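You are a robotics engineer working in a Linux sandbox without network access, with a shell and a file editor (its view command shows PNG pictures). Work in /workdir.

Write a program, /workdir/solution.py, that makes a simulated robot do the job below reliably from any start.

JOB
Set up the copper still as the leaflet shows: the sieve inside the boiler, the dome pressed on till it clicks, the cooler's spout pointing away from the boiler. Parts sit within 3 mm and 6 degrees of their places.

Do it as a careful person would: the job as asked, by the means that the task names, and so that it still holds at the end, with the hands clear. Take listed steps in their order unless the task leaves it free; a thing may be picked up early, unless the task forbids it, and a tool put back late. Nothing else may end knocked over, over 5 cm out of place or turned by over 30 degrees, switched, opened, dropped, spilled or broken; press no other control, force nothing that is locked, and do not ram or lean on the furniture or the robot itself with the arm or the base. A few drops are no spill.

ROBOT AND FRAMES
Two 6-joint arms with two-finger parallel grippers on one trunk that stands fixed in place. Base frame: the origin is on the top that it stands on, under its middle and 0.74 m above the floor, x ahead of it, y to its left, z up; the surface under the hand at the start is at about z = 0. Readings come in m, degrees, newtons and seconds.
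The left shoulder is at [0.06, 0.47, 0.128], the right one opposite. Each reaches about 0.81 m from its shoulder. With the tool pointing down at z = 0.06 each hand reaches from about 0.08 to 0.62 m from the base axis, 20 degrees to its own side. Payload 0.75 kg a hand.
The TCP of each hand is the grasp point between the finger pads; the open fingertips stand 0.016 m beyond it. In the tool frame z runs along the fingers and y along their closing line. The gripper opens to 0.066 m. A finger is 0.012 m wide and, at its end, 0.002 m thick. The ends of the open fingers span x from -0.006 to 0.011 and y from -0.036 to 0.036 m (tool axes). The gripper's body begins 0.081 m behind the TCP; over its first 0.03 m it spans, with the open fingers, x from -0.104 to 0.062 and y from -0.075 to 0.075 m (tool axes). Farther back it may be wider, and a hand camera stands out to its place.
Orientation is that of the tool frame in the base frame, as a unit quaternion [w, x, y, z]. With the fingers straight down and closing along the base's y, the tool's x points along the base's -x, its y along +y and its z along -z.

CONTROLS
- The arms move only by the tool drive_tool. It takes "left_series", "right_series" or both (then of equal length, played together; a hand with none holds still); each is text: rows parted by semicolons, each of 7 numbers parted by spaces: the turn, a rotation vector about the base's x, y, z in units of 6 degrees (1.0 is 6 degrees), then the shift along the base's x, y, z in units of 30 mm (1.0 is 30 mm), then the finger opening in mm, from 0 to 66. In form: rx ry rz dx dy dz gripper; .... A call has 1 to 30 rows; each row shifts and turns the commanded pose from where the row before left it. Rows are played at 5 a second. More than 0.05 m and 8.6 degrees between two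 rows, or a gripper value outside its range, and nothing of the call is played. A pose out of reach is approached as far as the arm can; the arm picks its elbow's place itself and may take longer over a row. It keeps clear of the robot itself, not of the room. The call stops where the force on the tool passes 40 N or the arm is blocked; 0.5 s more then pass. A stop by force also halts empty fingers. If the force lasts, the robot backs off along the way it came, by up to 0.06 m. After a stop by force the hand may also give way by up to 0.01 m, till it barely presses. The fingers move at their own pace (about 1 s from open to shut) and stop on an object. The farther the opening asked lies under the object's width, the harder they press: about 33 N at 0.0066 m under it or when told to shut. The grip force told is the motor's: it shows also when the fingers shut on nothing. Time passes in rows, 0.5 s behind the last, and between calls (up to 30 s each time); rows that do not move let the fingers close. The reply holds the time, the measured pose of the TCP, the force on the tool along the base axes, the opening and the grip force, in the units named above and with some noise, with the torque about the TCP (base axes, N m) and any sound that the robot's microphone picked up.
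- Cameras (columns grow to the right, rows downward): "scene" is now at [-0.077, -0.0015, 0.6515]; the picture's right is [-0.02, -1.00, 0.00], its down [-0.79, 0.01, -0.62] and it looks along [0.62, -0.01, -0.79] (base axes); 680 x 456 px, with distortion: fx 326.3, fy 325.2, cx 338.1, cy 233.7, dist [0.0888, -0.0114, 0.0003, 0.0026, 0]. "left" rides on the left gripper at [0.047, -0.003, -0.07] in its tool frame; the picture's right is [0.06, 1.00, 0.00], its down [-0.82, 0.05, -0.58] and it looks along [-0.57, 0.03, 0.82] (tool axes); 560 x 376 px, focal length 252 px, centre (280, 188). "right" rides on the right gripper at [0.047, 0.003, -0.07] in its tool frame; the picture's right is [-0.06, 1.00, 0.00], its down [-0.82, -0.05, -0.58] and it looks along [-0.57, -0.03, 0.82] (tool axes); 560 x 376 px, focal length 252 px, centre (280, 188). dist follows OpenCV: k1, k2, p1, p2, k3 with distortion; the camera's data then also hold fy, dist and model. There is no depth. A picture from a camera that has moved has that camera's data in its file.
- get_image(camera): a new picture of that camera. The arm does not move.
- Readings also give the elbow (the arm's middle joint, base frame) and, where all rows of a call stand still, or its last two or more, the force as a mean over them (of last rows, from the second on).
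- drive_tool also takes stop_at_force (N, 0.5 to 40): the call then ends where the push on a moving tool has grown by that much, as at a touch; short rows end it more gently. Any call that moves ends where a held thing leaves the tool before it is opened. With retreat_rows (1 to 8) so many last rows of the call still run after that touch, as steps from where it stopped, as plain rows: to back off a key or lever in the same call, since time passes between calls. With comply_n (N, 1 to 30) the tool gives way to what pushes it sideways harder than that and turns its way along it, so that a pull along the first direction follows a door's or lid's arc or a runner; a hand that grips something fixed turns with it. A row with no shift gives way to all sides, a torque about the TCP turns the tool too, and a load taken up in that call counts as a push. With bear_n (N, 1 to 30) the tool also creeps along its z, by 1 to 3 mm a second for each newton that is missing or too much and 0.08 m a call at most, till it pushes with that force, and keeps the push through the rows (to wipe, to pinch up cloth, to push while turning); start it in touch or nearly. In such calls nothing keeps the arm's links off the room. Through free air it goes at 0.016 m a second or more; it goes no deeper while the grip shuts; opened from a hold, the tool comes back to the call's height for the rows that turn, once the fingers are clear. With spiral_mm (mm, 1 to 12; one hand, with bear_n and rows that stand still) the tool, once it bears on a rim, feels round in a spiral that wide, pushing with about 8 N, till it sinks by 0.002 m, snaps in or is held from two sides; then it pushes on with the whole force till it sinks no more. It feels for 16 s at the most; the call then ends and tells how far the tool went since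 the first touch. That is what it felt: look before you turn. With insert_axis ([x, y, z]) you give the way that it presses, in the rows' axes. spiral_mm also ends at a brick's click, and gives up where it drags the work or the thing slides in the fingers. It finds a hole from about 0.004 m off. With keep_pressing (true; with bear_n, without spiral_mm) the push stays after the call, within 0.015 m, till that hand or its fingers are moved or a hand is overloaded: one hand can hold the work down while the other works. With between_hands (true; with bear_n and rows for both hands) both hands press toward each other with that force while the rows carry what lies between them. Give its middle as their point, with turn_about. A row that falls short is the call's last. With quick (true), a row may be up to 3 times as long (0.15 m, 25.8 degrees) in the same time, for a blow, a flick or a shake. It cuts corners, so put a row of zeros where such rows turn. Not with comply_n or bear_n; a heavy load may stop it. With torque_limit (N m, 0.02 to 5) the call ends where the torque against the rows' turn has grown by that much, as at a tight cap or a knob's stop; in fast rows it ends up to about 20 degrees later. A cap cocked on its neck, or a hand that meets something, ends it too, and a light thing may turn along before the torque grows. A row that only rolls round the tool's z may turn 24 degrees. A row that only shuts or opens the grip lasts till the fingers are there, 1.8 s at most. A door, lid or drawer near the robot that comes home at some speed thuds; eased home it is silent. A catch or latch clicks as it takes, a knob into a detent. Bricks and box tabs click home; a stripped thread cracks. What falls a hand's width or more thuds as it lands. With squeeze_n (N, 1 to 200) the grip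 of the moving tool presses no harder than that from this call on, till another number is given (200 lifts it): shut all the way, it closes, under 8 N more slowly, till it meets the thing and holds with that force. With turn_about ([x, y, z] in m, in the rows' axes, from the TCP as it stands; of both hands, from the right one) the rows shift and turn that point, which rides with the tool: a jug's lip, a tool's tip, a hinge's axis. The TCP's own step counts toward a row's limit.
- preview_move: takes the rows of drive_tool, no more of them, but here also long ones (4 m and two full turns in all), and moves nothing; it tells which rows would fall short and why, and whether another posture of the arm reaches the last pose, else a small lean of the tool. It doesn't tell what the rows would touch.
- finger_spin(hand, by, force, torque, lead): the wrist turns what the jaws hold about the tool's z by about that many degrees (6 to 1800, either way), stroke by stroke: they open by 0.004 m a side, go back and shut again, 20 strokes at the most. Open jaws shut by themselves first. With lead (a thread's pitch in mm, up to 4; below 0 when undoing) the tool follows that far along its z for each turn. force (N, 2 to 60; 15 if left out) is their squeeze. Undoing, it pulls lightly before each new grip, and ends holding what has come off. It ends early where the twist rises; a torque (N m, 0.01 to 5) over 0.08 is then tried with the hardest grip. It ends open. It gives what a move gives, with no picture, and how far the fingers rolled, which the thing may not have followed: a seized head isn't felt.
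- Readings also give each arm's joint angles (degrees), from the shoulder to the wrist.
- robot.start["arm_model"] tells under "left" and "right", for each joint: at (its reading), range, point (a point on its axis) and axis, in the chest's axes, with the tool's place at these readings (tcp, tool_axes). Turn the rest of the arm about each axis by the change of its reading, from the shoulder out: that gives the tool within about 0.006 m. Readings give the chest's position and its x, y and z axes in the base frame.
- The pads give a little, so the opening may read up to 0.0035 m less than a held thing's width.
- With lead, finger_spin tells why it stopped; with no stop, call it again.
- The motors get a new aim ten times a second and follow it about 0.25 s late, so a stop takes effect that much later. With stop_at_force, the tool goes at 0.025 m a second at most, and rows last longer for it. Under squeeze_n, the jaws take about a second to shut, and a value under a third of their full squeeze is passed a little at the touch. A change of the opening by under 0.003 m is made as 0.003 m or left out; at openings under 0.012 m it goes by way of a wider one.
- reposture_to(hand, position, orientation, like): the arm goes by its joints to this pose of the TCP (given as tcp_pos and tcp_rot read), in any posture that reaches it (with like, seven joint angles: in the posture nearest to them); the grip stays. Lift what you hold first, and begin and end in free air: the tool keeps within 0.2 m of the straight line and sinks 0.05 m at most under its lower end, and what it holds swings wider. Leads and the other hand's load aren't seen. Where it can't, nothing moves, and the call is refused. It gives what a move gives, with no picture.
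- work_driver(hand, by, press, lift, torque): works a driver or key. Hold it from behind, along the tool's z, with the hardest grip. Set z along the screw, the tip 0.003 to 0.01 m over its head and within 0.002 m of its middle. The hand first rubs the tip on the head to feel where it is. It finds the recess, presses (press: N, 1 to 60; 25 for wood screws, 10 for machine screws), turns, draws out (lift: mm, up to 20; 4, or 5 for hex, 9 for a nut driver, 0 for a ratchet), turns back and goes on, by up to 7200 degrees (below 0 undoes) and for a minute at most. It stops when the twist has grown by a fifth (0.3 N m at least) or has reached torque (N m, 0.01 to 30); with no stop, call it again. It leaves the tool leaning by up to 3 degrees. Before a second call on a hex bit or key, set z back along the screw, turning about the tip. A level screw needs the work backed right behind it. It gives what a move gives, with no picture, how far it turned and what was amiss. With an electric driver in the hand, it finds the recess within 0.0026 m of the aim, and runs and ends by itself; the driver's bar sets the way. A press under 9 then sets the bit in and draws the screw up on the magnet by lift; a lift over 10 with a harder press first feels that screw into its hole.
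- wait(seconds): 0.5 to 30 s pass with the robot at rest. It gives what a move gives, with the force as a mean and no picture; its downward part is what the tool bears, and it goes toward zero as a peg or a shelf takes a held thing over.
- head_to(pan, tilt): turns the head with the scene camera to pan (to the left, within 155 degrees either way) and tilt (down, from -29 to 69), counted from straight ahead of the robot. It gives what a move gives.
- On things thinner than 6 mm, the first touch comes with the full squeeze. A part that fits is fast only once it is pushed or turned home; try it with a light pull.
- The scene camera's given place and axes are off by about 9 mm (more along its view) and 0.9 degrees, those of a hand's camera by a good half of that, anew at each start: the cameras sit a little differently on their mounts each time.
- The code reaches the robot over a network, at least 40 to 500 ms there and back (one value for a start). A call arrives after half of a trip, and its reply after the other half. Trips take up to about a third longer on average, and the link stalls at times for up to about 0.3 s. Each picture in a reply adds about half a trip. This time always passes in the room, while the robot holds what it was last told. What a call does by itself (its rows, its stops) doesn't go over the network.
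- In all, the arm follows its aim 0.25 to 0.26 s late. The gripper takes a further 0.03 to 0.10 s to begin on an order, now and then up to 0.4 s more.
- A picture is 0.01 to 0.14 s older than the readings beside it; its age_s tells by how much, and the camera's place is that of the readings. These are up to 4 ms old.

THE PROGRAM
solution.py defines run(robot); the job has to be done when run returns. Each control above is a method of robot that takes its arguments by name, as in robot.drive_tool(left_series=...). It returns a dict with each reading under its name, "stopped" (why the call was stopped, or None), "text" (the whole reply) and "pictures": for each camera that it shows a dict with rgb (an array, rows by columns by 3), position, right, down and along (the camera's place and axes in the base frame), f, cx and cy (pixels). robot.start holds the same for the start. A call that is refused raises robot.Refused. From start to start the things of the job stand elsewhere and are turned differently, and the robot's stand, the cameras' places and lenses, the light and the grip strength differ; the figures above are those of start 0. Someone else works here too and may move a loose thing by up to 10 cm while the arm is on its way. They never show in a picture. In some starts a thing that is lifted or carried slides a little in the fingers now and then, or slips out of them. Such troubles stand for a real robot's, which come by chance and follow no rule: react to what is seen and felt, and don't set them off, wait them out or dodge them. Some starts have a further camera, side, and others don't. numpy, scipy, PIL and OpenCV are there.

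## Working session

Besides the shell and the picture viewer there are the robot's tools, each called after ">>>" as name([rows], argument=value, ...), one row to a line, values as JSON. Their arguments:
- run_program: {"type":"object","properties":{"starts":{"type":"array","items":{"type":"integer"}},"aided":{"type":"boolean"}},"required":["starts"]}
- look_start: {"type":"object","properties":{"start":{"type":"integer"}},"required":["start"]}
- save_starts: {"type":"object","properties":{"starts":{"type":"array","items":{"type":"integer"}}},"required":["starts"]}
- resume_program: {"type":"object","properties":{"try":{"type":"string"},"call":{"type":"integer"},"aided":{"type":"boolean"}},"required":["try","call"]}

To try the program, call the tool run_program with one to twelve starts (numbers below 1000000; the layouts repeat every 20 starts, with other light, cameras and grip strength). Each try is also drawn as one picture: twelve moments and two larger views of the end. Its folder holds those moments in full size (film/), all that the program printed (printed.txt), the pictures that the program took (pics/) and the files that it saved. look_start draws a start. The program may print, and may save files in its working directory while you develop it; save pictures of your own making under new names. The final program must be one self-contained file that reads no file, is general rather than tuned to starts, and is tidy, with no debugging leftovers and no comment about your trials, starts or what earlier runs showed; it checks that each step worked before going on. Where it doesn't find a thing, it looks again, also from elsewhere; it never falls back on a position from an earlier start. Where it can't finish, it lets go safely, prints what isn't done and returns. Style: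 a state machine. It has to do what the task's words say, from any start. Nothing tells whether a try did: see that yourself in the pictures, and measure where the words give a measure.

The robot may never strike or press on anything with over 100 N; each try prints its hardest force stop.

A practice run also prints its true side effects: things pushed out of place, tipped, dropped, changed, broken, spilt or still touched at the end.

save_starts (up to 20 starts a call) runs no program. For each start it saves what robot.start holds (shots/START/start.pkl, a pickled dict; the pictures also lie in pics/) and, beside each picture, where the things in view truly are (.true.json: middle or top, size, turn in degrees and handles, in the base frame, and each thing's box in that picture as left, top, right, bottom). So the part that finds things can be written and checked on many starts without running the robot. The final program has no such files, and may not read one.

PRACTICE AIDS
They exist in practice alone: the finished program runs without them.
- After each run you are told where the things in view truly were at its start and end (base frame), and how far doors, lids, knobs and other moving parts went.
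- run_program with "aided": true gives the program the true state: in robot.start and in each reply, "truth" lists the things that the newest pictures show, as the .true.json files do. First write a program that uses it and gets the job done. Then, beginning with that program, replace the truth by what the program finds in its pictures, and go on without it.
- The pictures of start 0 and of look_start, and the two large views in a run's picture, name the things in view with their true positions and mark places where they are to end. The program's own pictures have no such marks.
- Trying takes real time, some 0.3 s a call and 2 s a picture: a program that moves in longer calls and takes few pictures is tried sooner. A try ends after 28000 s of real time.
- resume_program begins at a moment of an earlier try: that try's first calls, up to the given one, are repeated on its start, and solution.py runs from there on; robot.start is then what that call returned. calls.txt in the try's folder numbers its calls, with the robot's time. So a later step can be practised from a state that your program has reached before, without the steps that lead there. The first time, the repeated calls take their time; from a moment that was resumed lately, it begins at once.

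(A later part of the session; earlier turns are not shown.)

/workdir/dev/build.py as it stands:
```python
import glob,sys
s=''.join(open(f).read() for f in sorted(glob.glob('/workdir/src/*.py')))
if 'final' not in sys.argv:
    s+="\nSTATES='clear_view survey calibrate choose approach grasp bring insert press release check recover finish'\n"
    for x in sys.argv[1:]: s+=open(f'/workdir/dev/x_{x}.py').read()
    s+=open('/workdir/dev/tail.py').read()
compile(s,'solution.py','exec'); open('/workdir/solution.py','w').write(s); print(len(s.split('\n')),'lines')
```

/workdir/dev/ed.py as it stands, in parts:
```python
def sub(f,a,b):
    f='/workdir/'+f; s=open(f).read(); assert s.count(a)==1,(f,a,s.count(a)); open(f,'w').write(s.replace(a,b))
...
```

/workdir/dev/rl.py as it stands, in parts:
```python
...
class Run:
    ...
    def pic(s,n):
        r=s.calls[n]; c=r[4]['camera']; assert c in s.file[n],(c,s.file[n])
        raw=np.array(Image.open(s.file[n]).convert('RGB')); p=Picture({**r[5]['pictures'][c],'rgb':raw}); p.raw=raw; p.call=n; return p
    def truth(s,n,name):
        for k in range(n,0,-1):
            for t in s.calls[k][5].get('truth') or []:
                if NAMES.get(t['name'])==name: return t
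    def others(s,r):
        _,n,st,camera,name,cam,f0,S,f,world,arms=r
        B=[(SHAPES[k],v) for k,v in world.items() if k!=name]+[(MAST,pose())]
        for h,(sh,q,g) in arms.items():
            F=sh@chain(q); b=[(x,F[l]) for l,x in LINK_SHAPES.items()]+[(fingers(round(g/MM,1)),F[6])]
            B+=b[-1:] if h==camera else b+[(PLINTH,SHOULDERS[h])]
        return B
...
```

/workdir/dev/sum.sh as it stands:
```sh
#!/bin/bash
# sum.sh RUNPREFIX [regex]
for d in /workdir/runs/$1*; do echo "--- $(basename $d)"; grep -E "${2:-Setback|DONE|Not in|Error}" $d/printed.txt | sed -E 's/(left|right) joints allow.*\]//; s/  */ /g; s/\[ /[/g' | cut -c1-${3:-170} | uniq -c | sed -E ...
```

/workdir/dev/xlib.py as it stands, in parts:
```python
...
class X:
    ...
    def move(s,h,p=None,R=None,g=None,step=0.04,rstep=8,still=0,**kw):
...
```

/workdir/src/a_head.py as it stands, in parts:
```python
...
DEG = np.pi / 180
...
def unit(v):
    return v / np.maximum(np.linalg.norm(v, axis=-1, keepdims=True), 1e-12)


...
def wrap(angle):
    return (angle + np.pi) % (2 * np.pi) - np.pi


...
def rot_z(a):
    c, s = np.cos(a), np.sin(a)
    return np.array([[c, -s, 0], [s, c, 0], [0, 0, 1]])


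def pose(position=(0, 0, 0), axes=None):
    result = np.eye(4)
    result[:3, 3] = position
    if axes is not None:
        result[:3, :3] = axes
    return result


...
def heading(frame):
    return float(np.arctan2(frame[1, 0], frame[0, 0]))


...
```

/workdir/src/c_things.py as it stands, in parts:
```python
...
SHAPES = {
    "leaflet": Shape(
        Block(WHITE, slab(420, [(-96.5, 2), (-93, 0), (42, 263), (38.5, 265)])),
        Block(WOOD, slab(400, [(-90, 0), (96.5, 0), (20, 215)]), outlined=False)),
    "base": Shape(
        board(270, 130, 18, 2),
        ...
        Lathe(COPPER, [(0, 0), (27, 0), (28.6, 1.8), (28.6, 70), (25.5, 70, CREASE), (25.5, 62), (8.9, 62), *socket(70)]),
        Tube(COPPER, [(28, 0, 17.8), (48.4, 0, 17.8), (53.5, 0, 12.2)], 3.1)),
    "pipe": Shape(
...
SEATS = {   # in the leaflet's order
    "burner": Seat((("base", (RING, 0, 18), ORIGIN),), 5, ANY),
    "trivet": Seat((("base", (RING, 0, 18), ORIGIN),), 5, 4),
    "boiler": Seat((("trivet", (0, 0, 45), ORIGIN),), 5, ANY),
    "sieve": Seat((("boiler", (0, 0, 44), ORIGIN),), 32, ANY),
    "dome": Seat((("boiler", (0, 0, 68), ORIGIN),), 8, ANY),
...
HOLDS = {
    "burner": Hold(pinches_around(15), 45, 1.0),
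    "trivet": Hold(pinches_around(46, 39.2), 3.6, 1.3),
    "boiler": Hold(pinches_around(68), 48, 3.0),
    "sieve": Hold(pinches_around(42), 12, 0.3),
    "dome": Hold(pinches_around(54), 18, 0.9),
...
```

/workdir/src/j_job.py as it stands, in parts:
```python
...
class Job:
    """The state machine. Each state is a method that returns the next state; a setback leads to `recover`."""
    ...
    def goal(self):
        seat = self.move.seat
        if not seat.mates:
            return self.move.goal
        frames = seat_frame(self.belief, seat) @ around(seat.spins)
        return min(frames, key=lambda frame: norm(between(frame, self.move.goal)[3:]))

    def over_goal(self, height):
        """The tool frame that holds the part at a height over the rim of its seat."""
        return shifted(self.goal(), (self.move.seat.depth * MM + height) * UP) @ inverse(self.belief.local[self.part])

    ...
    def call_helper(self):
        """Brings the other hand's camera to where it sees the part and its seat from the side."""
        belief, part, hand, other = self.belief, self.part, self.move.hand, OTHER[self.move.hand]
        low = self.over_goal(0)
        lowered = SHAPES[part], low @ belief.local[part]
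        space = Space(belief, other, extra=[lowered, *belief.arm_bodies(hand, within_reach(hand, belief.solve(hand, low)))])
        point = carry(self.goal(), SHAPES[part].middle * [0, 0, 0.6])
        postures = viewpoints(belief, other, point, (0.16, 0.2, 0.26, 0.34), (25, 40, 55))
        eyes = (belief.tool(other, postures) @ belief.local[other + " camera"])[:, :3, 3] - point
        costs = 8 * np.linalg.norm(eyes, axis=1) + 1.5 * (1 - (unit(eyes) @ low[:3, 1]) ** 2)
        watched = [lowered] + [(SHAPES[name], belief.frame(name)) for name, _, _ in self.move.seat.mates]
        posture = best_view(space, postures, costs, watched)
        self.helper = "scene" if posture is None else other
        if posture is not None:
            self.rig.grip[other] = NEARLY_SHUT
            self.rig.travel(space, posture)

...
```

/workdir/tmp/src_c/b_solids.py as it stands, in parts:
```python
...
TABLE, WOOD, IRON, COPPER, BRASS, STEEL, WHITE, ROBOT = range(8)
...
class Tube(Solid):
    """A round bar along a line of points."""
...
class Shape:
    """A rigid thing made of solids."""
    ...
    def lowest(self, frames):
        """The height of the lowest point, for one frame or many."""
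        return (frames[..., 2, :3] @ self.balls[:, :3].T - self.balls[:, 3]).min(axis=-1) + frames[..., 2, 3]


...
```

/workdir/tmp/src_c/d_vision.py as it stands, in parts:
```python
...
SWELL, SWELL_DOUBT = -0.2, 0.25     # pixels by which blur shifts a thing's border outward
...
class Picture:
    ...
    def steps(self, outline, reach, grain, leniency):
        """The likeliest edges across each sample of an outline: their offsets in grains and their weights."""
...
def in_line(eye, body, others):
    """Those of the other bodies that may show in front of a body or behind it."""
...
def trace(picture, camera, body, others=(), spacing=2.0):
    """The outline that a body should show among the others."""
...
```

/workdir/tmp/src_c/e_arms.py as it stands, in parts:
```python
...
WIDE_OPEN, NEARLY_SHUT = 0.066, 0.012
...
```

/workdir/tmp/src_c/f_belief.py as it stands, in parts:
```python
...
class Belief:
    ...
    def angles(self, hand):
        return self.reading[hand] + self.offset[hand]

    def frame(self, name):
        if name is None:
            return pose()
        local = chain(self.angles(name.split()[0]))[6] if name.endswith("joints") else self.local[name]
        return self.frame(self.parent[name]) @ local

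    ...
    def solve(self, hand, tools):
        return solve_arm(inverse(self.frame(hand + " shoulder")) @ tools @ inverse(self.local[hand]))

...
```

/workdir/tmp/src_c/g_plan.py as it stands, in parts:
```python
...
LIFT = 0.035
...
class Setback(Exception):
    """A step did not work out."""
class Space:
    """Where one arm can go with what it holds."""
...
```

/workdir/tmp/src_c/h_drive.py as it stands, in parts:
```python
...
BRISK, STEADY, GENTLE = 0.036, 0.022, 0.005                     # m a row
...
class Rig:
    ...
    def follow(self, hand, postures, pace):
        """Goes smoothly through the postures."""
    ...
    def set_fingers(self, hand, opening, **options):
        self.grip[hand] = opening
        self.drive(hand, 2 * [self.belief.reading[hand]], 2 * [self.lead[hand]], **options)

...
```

View /workdir/tmp/a.png

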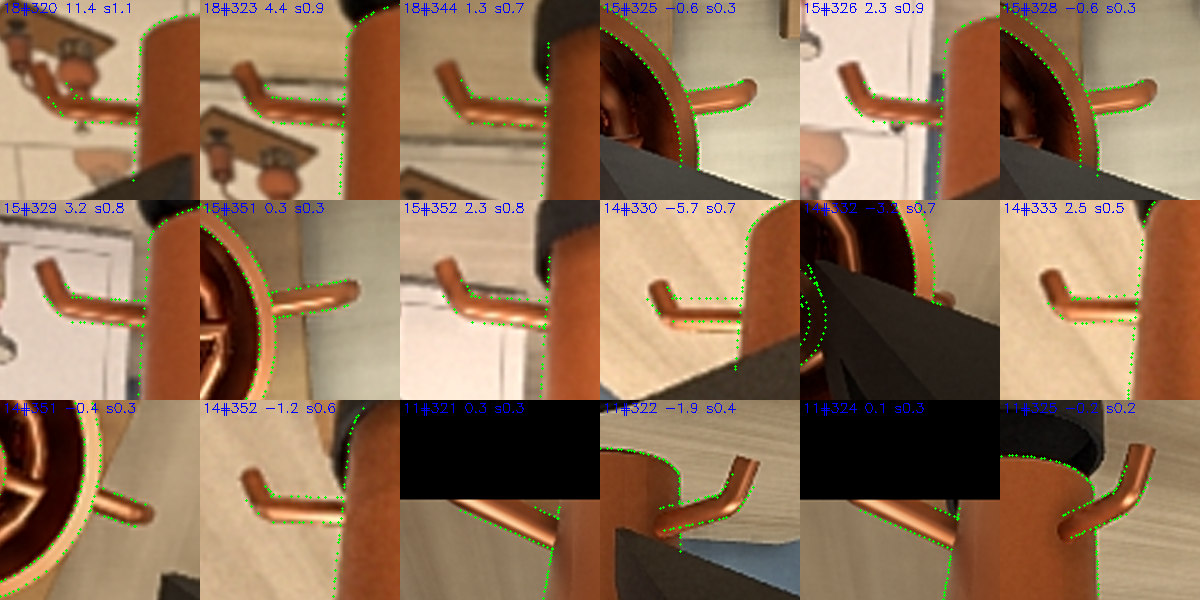

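```bash
cd /workdir/dev;  export OMP_NUM_THREADS=1 OPENBLAS_NUM_THREADS=1; cat > t12.py <<'EOF'
from rl import *
from scipy.optimize import minimize
V=[]; body=Shape(SHAPES['cooler'].solids[0])
for run in sorted(glob.glob('/workdir/runs/01[45]*')):
    R=Run(os.path.basename(run)); k=0
    for r in R.fits:
        _,n,st,camera,name,cam,f0,S,f,world,arms=r
        if name=='cooler' and st in('bring','check','approach') and f[2]>.7 and f[3]>120 and k<5:
            F=f[0]@pose(axes=rot_z(wrap(R.truth(n,name)['yaw']*DEG-heading(f[0]))+wrap(heading(world['base'])-R.truth(n,'base')['yaw']*DEG)*.5))
            o=R.others(r)+[(body,F)]; p=R.pic(n); sp=Shape(SHAPES['cooler'].solids[1])
            if len(trace(p,cam,(sp,F),o))>30: V.append((p,cam,F,in_line(cam[:3,3],(sp,F),o))); k+=1
print(len(V))
def score(x,w):
    sp=Shape(Tube(COPPER,[(28,0,x[0]),(x[1],0,x[2]),(x[3],0,x[4])],x[5])); s=0
    for p,cam,F,o in V:
        line=trace(p,cam,(sp,F),o)
        if len(line)>3:
            pl,we=p.steps(line,4,1,.2); s+=((we/(1+((pl-SWELL)/w)**2)).max(axis=1)-.15).sum()
    return -s/len(V)
x=np.array([18,48,16,55,6,3.1])
for w,st in((2,1.5),(1,.6),(.8,.3)):
    r=minimize(score,x,args=(w,),method='Nelder-Mead',options=dict(maxfev=170,initial_simplex=np.r_[[x],x+np.diag([st]*5+[st/4])])); x=r.x; print(x,r.fun,score([17.8,48.4,17.8,53.5,12.2,3.1],w),flush=True)
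EOF
time python t12.py
```

```text
33
[19.4  49.11 17.75 56.58  5.98  3.09] -27.121363144610985 -21.100996342101762
[19.39 49.11 17.75 56.57  5.98  3.09] -23.11591386054585 -16.402707767040635
[19.43 49.11 17.75 56.57  5.97  3.09] -21.19338151150074 -14.437112025373873
real	0m30.047s
user	0m29.552s
sys	0m0.384s
```

```bash
cd /workdir/dev; python - <<'EOF'
from ed import *
sub('src/c_things.py','[(28, 0, 17.8), (48.4, 0, 17.8), (53.5, 0, 12.2)]','[(28, 0, 19.4), (49.1, 0, 17.8), (56.2, 0, 6.5)]')
sub('src/j_job.py','''(unit(eyes) @ low[:3, 1]) ** 2)
''','''(unit(eyes) @ low[:3, 1]) ** 2)
        costs += 1.5 * HOLDS[part].play * (unit(eyes) @ self.goal()[:3, 1]) ** 2   # a spout's heading shows best from its front
''')
EOF
cat > x_drop.py <<'EOF'


_hover = Job.hover
def hover(self):
    if not hasattr(self, 'to_drop'):
        self.rng = np.random.default_rng(int(abs(sum(self.rig.robot.start['left_tcp_pos'])) * 1e4))
        self.to_drop = {'pipe', 'thermometer', list(SEATS)[self.rng.integers(6)]}
    if self.part not in self.to_drop: return _hover(self)
    self.to_drop.discard(self.part); hand = self.move.hand; q = self.belief.angles(hand)
    way = Space(self.belief, hand).way(q, self.belief.solve(hand, self.over_goal(LIFT))); share = self.rng.uniform(.1, .7)
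    self.rig.follow(hand, [q + share * (way[0] - q)], STEADY)
    z = SHAPES[self.part].lowest(self.belief.frame(self.part))
    self.rig.set_fingers(hand, WIDE_OPEN); self.rig.set_fingers(hand, 0.0)
    raise Setback(f'FORCED DROP {self.part} share {share:.2f} z {z:.3f}')
Job.hover = hover
EOF
python build.py drop
```

```text
2162 lines
```

>>> run_program(starts=[2,4,7,9,13,18], aided=true)

```text
start 2: the program ran to its end; ended at 1471 s after 701 calls; force stops 0; side effects: none; picture: runs/016_start2/film.png
truly, at the start (base frame, m): still base middle [0.367, 0.025, 0.035], turned -90.0 degrees; spirit burner middle [0.377, 0.217, 0.018], turned -39.0 degrees; iron trivet middle [0.447, 0.379, 0.025], turned -143.0 degrees; copper boiler middle [0.564, 0.128, 0.038], turned -78.0 degrees; herb sieve middle [0.325, 0.326, 0.024], turned -50.0 degrees; copper cooler middle [0.261, -0.392, 0.042], turned -105.0 degrees; swan neck pipe middle [0.475, -0.267, 0.065], turned -83.0 degrees; still thermometer middle [0.468, 0.025, 0.014], turned 160.0 degrees; copper dome middle [0.202, 0.024, 0.03], turned -104.0 degrees; small wooden stand middle [0.319, -0.261, 0.014], turned -90.0 degrees
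truly, at the end (base frame, m): still base middle [0.367, 0.025, 0.035], turned -90.0 degrees; spirit burner middle [0.368, 0.095, 0.036], turned -39.0 degrees; iron trivet middle [0.367, 0.095, 0.043], turned -180.0 degrees; copper boiler middle [0.367, 0.094, 0.101], turned -91.0 degrees; copper cooler middle [0.367, -0.075, 0.104], turned -89.0 degrees; swan neck pipe middle [0.367, 0.016, 0.183], turned -90.0 degrees; still thermometer middle [0.367, 0.094, 0.233], turned 112.0 degrees; copper dome middle [0.367, 0.094, 0.161], turned -106.0 degrees; small wooden stand middle [0.319, -0.261, 0.014], turned -90.0 degrees; pipe rest middle [0.475, -0.267, 0.037], turned -84.0 degrees

start 4: the program ran to its end; ended at 1361 s after 648 calls; force stops 0; side effects: none; picture: runs/016_start4/film.png
truly, at the start (base frame, m): still base middle [0.382, 0.104, 0.035], turned -13.0 degrees; spirit burner middle [0.124, 0.051, 0.018], turned -3.0 degrees; iron trivet middle [0.34, 0.28, 0.025], turned -58.0 degrees; copper boiler middle [0.52, 0.268, 0.038], turned -85.0 degrees; herb sieve middle [0.154, 0.311, 0.024], turned 10.0 degrees; copper cooler middle [0.282, -0.43, 0.042], turned -105.0 degrees; swan neck pipe middle [0.36, -0.149, 0.065], turned -94.0 degrees; still thermometer middle [0.203, -0.399, 0.014], turned -165.0 degrees; copper dome middle [0.18, -0.069, 0.03], turned -55.0 degrees; pipe rest middle [0.36, -0.149, 0.037], turned -94.0 degrees; small wooden stand middle [0.269, -0.261, 0.014], turned -90.0 degrees; leaflet middle [0.559, -0.336, 0.133], turned -94.0 degrees
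truly, at the end (base frame, m): still base middle [0.382, 0.104, 0.035], turned -13.0 degrees; spirit burner middle [0.314, 0.119, 0.036], turned 62.0 degrees; iron trivet middle [0.314, 0.119, 0.043], turned -13.0 degrees; copper boiler middle [0.313, 0.119, 0.101], turned -112.0 degrees; copper cooler middle [0.479, 0.084, 0.104], turned -12.0 degrees; swan neck pipe middle [0.389, 0.103, 0.183], turned -12.0 degrees; still thermometer middle [0.145, 0.025, 0.015], turned -170.0 degrees; copper dome middle [0.313, 0.119, 0.161], turned -34.0 degrees; leaflet middle [0.559, -0.336, 0.133], turned -94.0 degrees; small wooden stand middle [0.269, -0.261, 0.014], turned -90.0 degrees

start 7: the program ran to its end; ended at 1706 s after 388 calls; force stops 0; side effects: none; picture: runs/016_start7/film.png
truly, at the start (base frame, m): still base middle [0.305, 0.069, 0.035], turned 154.0 degrees; spirit burner middle [0.221, 0.379, 0.018], turned 112.0 degrees; iron trivet middle [0.433, 0.38, 0.025], turned -27.0 degrees; copper boiler middle [0.271, 0.274, 0.038], turned -91.0 degrees; herb sieve middle [0.117, 0.286, 0.024], turned -158.0 degrees; copper cooler middle [0.197, -0.11, 0.042], turned 95.0 degrees; swan neck pipe middle [0.359, -0.217, 0.065], turned -91.0 degrees; still thermometer middle [0.445, -0.216, 0.014], turned 73.0 degrees; copper dome middle [0.194, -0.308, 0.03], turned 35.0 degrees; pipe rest middle [0.359, -0.217, 0.037], turned -91.0 degrees; small wooden stand middle [0.269, -0.211, 0.014], turned -90.0 degrees; leaflet middle [0.601, -0.133, 0.133], turned -91.0 degrees
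truly, at the end (base frame, m): still base middle [0.305, 0.069, 0.035], turned 154.0 degrees; spirit burner middle [0.369, 0.038, 0.036], turned -168.0 degrees; iron trivet middle [0.368, 0.039, 0.043], turned -118.0 degrees; copper boiler middle [0.271, 0.274, 0.038], turned -91.0 degrees; herb sieve middle [0.117, 0.286, 0.024], turned -158.0 degrees; copper cooler middle [0.197, -0.11, 0.042], turned 95.0 degrees; swan neck pipe middle [0.359, -0.217, 0.065], turned -91.0 degrees; still thermometer middle [0.445, -0.216, 0.014], turned 73.0 degrees; copper dome middle [0.194, -0.308, 0.03], turned 35.0 degrees; small wooden stand middle [0.269, -0.211, 0.014], turned -90.0 degrees; pipe rest middle [0.359, -0.217, 0.037], turned -91.0 degrees

start 9: the program ran to its end; ended at 1596 s after 752 calls; force stops 1, the hardest at 45 N; side effects: none; picture: runs/016_start9/film.png
truly, at the start (base frame, m): still base middle [0.301, -0.012, 0.035], turned -171.0 degrees; spirit burner middle [0.256, 0.278, 0.018], turned 83.0 degrees; iron trivet middle [0.432, 0.442, 0.025], turned -93.0 degrees; copper boiler middle [0.418, 0.23, 0.038], turned -23.0 degrees; herb sieve middle [0.514, 0.02, 0.024], turned 178.0 degrees; copper cooler middle [0.218, -0.345, 0.042], turned -55.0 degrees; swan neck pipe middle [0.427, -0.269, 0.065], turned -100.0 degrees; still thermometer middle [0.327, -0.447, 0.014], turned 8.0 degrees; copper dome middle [0.237, 0.129, 0.03], turned -159.0 degrees; small wooden stand middle [0.319, -0.261, 0.014], turned -90.0 degrees; pipe rest middle [0.427, -0.269, 0.037], turned -100.0 degrees; leaflet middle [0.601, -0.295, 0.133], turned -89.0 degrees
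truly, at the end (base frame, m): still base middle [0.301, -0.012, 0.035], turned -171.0 degrees; spirit burner middle [0.37, -0.003, 0.036], turned -60.0 degrees; iron trivet middle [0.37, -0.003, 0.043], turned -171.0 degrees; copper boiler middle [0.369, -0.003, 0.101], turned -45.0 degrees; copper cooler middle [0.202, -0.028, 0.104], turned -170.0 degrees; swan neck pipe middle [0.293, -0.014, 0.183], turned -172.0 degrees; still thermometer middle [0.37, -0.003, 0.233], turned -35.0 degrees; copper dome middle [0.369, -0.003, 0.161], turned 166.0 degrees; small wooden stand middle [0.336, -0.247, 0.014], turned -101.0 degrees; pipe rest middle [0.427, -0.267, 0.037], turned -100.0 degrees; leaflet middle [0.605, -0.294, 0.133], turned -89.0 degrees

start 13: the program ran to its end; ended at 1946 s after 803 calls; force stops 0; side effects: none; picture: runs/016_start13/film.png
truly, at the start (base frame, m): still base middle [0.195, 0.087, 0.035], turned -91.0 degrees; spirit burner middle [0.326, 0.147, 0.018], turned 27.0 degrees; iron trivet middle [0.195, 0.322, 0.025], turned 29.0 degrees; copper boiler middle [0.45, 0.347, 0.038], turned 61.0 degrees; herb sieve middle [0.419, 0.14, 0.024], turned 30.0 degrees; copper cooler middle [0.085, -0.278, 0.042], turned 21.0 degrees; swan neck pipe middle [0.322, -0.148, 0.065], turned -90.0 degrees; still thermometer middle [0.252, -0.089, 0.014], turned -74.0 degrees; copper dome middle [0.323, 0.023, 0.03], turned 113.0 degrees; pipe rest middle [0.322, -0.148, 0.037], turned -90.0 degrees; leaflet middle [0.567, -0.14, 0.133], turned -90.0 degrees; small wooden stand middle [0.219, -0.161, 0.014], turned -90.0 degrees
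truly, at the end (base frame, m): still base middle [0.195, 0.087, 0.035], turned -91.0 degrees; iron trivet middle [0.197, 0.156, 0.043], turned 89.0 degrees; copper boiler middle [0.197, 0.156, 0.101], turned 13.0 degrees; copper cooler middle [0.194, -0.013, 0.104], turned -92.0 degrees; swan neck pipe middle [0.196, 0.079, 0.183], turned -91.0 degrees; still thermometer middle [0.212, -0.058, 0.015], turned 123.0 degrees; copper dome middle [0.197, 0.156, 0.161], turned 64.0 degrees

start 18: the program ran to its end; ended at 1302 s after 692 calls; force stops 0; side effects: none; picture: runs/016_start18/film.png
truly, at the start (base frame, m): still base middle [0.305, 0.168, 0.035], turned -82.0 degrees; spirit burner middle [0.433, 0.017, 0.018], turned 3.0 degrees; iron trivet middle [0.394, 0.547, 0.025], turned -132.0 degrees; copper boiler middle [0.528, 0.269, 0.038], turned 102.0 degrees; herb sieve middle [0.335, 0.424, 0.024], turned 59.0 degrees; copper cooler middle [0.328, -0.247, 0.042], turned -7.0 degrees; swan neck pipe middle [0.43, -0.131, 0.065], turned -93.0 degrees; still thermometer middle [0.503, -0.1, 0.014], turned -174.0 degrees; copper dome middle [0.332, -0.076, 0.03], turned -82.0 degrees; small wooden stand middle [0.319, -0.161, 0.014], turned -90.0 degrees; pipe rest middle [0.43, -0.131, 0.037], turned -93.0 degrees
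truly, at the end (base frame, m): still base middle [0.305, 0.168, 0.035], turned -82.0 degrees; spirit burner middle [0.295, 0.237, 0.036], turned -129.0 degrees; iron trivet middle [0.295, 0.236, 0.043], turned -171.0 degrees; copper boiler middle [0.296, 0.236, 0.101], turned 39.0 degrees; copper cooler middle [0.319, 0.068, 0.104], turned -83.0 degrees; swan neck pipe middle [0.306, 0.159, 0.183], turned -82.0 degrees; still thermometer middle [0.296, 0.236, 0.233], turned 27.0 degrees; copper dome middle [0.296, 0.236, 0.161], turned -60.0 degrees; small wooden stand middle [0.317, -0.161, 0.014], turned -90.0 degrees
```

```bash
cd /workdir; wc -l src/*.py; dev/sum.sh 016 'Setback|DONE|Not in|Error|Neither|inspect|Trace|SLIP' 170 20
```

```text
   124 src/a_head.py
   261 src/b_solids.py
   156 src/c_things.py
   307 src/d_vision.py
    83 src/e_arms.py
   190 src/f_belief.py
   263 src/g_plan.py
   141 src/h_drive.py
   206 src/i_look.py
   320 src/j_job.py
  2051 total
--- 016_start13
Setback: FORCED DROP cooler share 0.52 z 0.088
inspect#319 cooler [209. -85. 44.] lean89 low0.0 ([0.213, -0.1, 0.022], [-0.024, 0.068], 89) 6.7s
Setback: FORCED DROP pipe share 0.54 z 0.131
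inspect#548 pipe [255. -4. 23.] lean89 low16.6 ([0.255, -0.002, 0.023], [0.014, 0.032], 88) 12.7s
inspect#687 thermometer NONE [209. -60. 14.] lean95 low-2.4 ([0.212, -0.058, 0.015], [-0.004, 0.033], 90) 8.2s
inspect#727 thermometer NONE [201. -65. 9.] lean96 low-6.6 ([0.212, -0.058, 0.015], [-0.004, 0.033], 90) 8.1s
inspect#749 thermometer NONE [603. 69. 12.] lean51 low1.5 ([0.212, -0.058, 0.015], [-0.004, 0.033], 90) 9.3s
inspect#784 thermometer [212. -60. 15.] lean91 low0.0 ([0.212, -0.058, 0.015], [-0.004, 0.033], 90) 9.0s
Neither hand can take the thermometer as it lies.
inspect#793 thermometer NONE [211. -60. 15.] lean90 low0.4 ([0.212, -0.058, 0.015], [-0.004, 0.033], 90) 9.3s
Not in place: thermometer.
DONE ['burner', 'trivet', 'boiler', 'sieve', 'dome', 'cooler', 'pipe'] {'cooler': 3, 'pipe': 2, 'thermometer': 11} cpu309
--- 016_start18
Setback: the left arm was stopped: stopped in row 12 (left hand): the held thing left the tool; the commanded pose is now the measured one
Setback: the burner is not where it was
inspect#80 burner NONE [295. 239. 40.] lean1 low22.2 ([0.433, 0.015, 0.018], [0.0, 0.035], 0) 2.3s
inspect#90 burner [433. 18. 18.] lean0 low0.0 ([0.433, 0.015, 0.018], [0.0, 0.035], 0) 4.3s
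Setback: the left arm was stopped: stopped in row 7 (left hand): the held thing left the tool; the commanded pose is now the measured one
inspect#255 sieve [335. 425. 24.] lean1 low0.0 ([0.336, 0.423, 0.024], [0.0, 0.047], 0) 7.1s
Setback: FORCED DROP cooler share 0.26 z 0.045
inspect#391 cooler [353. -308. 45.] lean88 low0.0 ([0.364, -0.309, 0.022], [-0.024, 0.068], 89) 8.9s
fit cooler r#486 q0.73x280 m1.0 l#485 q0.84x374 m4.6 SLIP d[-0.63 0.84 0.26 0.7 0.3 0.52] sz0.2
Setback: FORCED DROP pipe share 0.66 z 0.176
inspect#517 pipe [474. 100. 6.] lean90 low0.0 ([0.474, 0.096, 0.006], [-0.002, 0.013], 90) 10.7s
Setback: FORCED DROP thermometer share 0.52 z 0.056
inspect#599 thermometer [415. -121. 22.] lean57 low11.9 ([0.413, -0.124, 0.022], [-0.001, 0.045], 54) 7.4s
fit thermometer l#623 q0.73x68 m1.9 r#622 q0.81x136 m0.8 SLIP d[1.97 1.21 -7.41 1.64 -3.77 -0.51] sz5.2
Setback: the right arm was stopped: stopped in row 5 (right hand): the held thing left the tool; the commanded pose is now the measured one
inspect#642 thermometer [321. -159. 27.] lean1 low13.4 ([0.318, -0.161, 0.028], [0.014, 0.042], 0) 13.9s
DONE ['burner', 'trivet', 'boiler', 'sieve', 'dome', 'cooler', 'pipe', 'thermometer'] {'burner': 4, 'sieve': 2, 'cooler': 3, 'pipe': 2, 'thermometer': 3} cpu108
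--- 016_start2
Setback: FORCED DROP sieve share 0.62 z 0.118
inspect#215 sieve NONE [379. 222. 24.] lean0 low0.0 ([0.298, 0.321, 0.019], [-0.008, 0.047], 81) 9.7s
inspect#223 sieve [302. 319. 20.] lean81 low0.0 ([0.298, 0.321, 0.019], [-0.008, 0.047], 81) 9.2s
Setback: the left arm was stopped: stopped in row 7 (left hand): the held thing left the tool; the commanded pose is now the measured one
inspect#315 dome [290. 43. 28.] lean95 low0.0 ([0.287, 0.046, 0.028], [-0.012, 0.068], 94) 5.0s
inspect#368 dome [142. -40. 22.] lean119 low0.0 ([0.14, -0.038, 0.022], [-0.026, 0.07], 119) 3.7s
Setback: FORCED DROP pipe share 0.38 z 0.107
inspect#500 pipe [452. -168. 21.] lean90 low12.5 ([0.452, -0.166, 0.021], [0.01, 0.031], 90) 18.3s
Setback: the right arm has no free way
inspect#556 pipe [163. -98. 6.] lean90 low0.0 ([0.161, -0.096, 0.006], [-0.002, 0.013], 90) 11.4s
Setback: FORCED DROP thermometer share 0.38 z 0.074
inspect#646 thermometer [471. 27. 14.] lean0 low-0.0 ([0.47, 0.029, 0.014], [0.0, 0.028], 0) 7.8s
DONE ['burner', 'trivet', 'boiler', 'sieve', 'dome', 'cooler', 'pipe', 'thermometer'] {'sieve': 3, 'dome': 3, 'pipe': 4, 'thermometer': 2} cpu130
--- 016_start4
Setback: FORCED DROP trivet share 0.42 z 0.059
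inspect#109 trivet [354. 262. 25.] lean0 low-0.0 ([0.352, 0.265, 0.025], [0.0, 0.05], 0) 14.9s
Setback: FORCED DROP pipe share 0.31 z 0.064
inspect#399 pipe [385. -62. 12.] lean76 low0.0 ([0.385, -0.059, 0.012], [-0.013, 0.038], 76) 9.9s
Setback: FORCED DROP thermometer share 0.17 z 0.039
inspect#482 thermometer [274. -376. 14.] lean179 low0.0 ([0.278, -0.372, 0.014], [0.0, 0.028], 180) 6.2s
inspect#535 thermometer NONE [145. 23. 15.] lean91 low0.0 ([0.145, 0.025, 0.015], [-0.006, 0.036], 90) 7.0s
inspect#550 thermometer NONE [146. 30. 22.] lean161 low3.6 ([0.145, 0.025, 0.015], [-0.006, 0.036], 90) 9.0s
inspect#570 thermometer NONE [731. 256. 11.] lean89 low-3.3 ([0.145, 0.025, 0.015], [-0.006, 0.036], 90) 1.2s
inspect#595 thermometer NONE [144. 49. 18.] lean88 low3.4 ([0.145, 0.025, 0.015], [-0.006, 0.036], 90) 6.6s
inspect#610 thermometer NONE [442. -508. 15.] lean58 low4.7 ([0.145, 0.025, 0.015], [-0.006, 0.036], 90) 5.7s
inspect#617 thermometer NONE [722. -141. 19.] lean86 low4.9 ([0.145, 0.025, 0.015], [-0.006, 0.036], 90) 0.0s
inspect#637 thermometer [27. -28. 44.] lean163 low26.5 ([0.145, 0.025, 0.015], [-0.006, 0.036], 90) 7.5s
Neither hand can take the thermometer as it lies.
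inspect#647 thermometer [144. 21. 16.] lean96 low0.2 ([0.145, 0.025, 0.015], [-0.006, 0.036], 90) 9.7s
Not in place: thermometer.
DONE ['burner', 'trivet', 'boiler', 'sieve', 'dome', 'cooler', 'pipe'] {'trivet': 2, 'pipe': 2, 'thermometer': 13} cpu209
--- 016_start7
Setback: FORCED DROP trivet share 0.59 z 0.080
inspect#121 trivet [504. 248. 25.] lean0 low0.0 ([0.497, 0.249, 0.025], [0.0, 0.05], 0) 15.9s
Setback: the left arm was stopped: stopped in row 26 (left hand): the held thing left the tool; the commanded pose is now the measured one
inspect#149 trivet NONE [376. 38. 49.] lean0 low23.3 ([0.368, 0.039, 0.043], [0.018, 0.068], 0) 30.0s
inspect#168 trivet NONE [377. 11. 34.] lean1 low8.5 ([0.368, 0.039, 0.043], [0.018, 0.068], 0) 17.0s
inspect#249 trivet NONE [376. 10. 36.] lean1 low11.0 ([0.368, 0.039, 0.043], [0.018, 0.068], 0) 17.5s
inspect#307 trivet NONE [369. 38. 44.] lean2 low17.4 ([0.368, 0.039, 0.043], [0.018, 0.068], 0) 18.3s
inspect#361 trivet NONE [368. 37. 43.] lean0 low18.0 ([0.368, 0.039, 0.043], [0.018, 0.068], 0) 18.1s
Not in place: trivet, boiler, sieve, dome, cooler, pipe, thermometer.
DONE ['burner'] {'trivet': 11} cpu909
--- 016_start9
Setback: FORCED DROP cooler share 0.15 z 0.055
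inspect#324 cooler [284. -213. 44.] lean90 low0.0 ([0.298, -0.217, 0.031], [-0.008, 0.071], 89) 6.3s
Setback: FORCED DROP pipe share 0.63 z 0.137
inspect#403 pipe [371. -83. 17.] lean119 low0.0 ([0.371, -0.078, 0.016], [-0.028, 0.061], 118) 9.8s
Setback: FORCED DROP thermometer share 0.36 z 0.082
inspect#535 thermometer [355. -287. 15.] lean179 low0.6 ([0.423, -0.31, 0.095], [0.075, 0.116], 22) 7.5s
Setback: the right arm was stopped: stopped in row 1 (right hand): the force on the tool passed its limit at 45 N (the readings are from after the stop); the commanded po
2 Setback: the thermometer is not where it was
Setback: the fingers did not close on the thermometer
Setback: the thermometer is not where it was
inspect#648 thermometer [370. -312. 18.] lean178 low3.7 ([0.375, -0.308, 0.014], [0.0, 0.028], 180) 9.3s
inspect#699 thermometer [280. 141. 15.] lean91 low0.0 ([0.278, 0.145, 0.015], [-0.007, 0.036], 90) 6.1s
DONE ['burner', 'trivet', 'boiler', 'sieve', 'dome', 'cooler', 'pipe', 'thermometer'] {'cooler': 2, 'pipe': 3, 'thermometer': 10} cpu141
```

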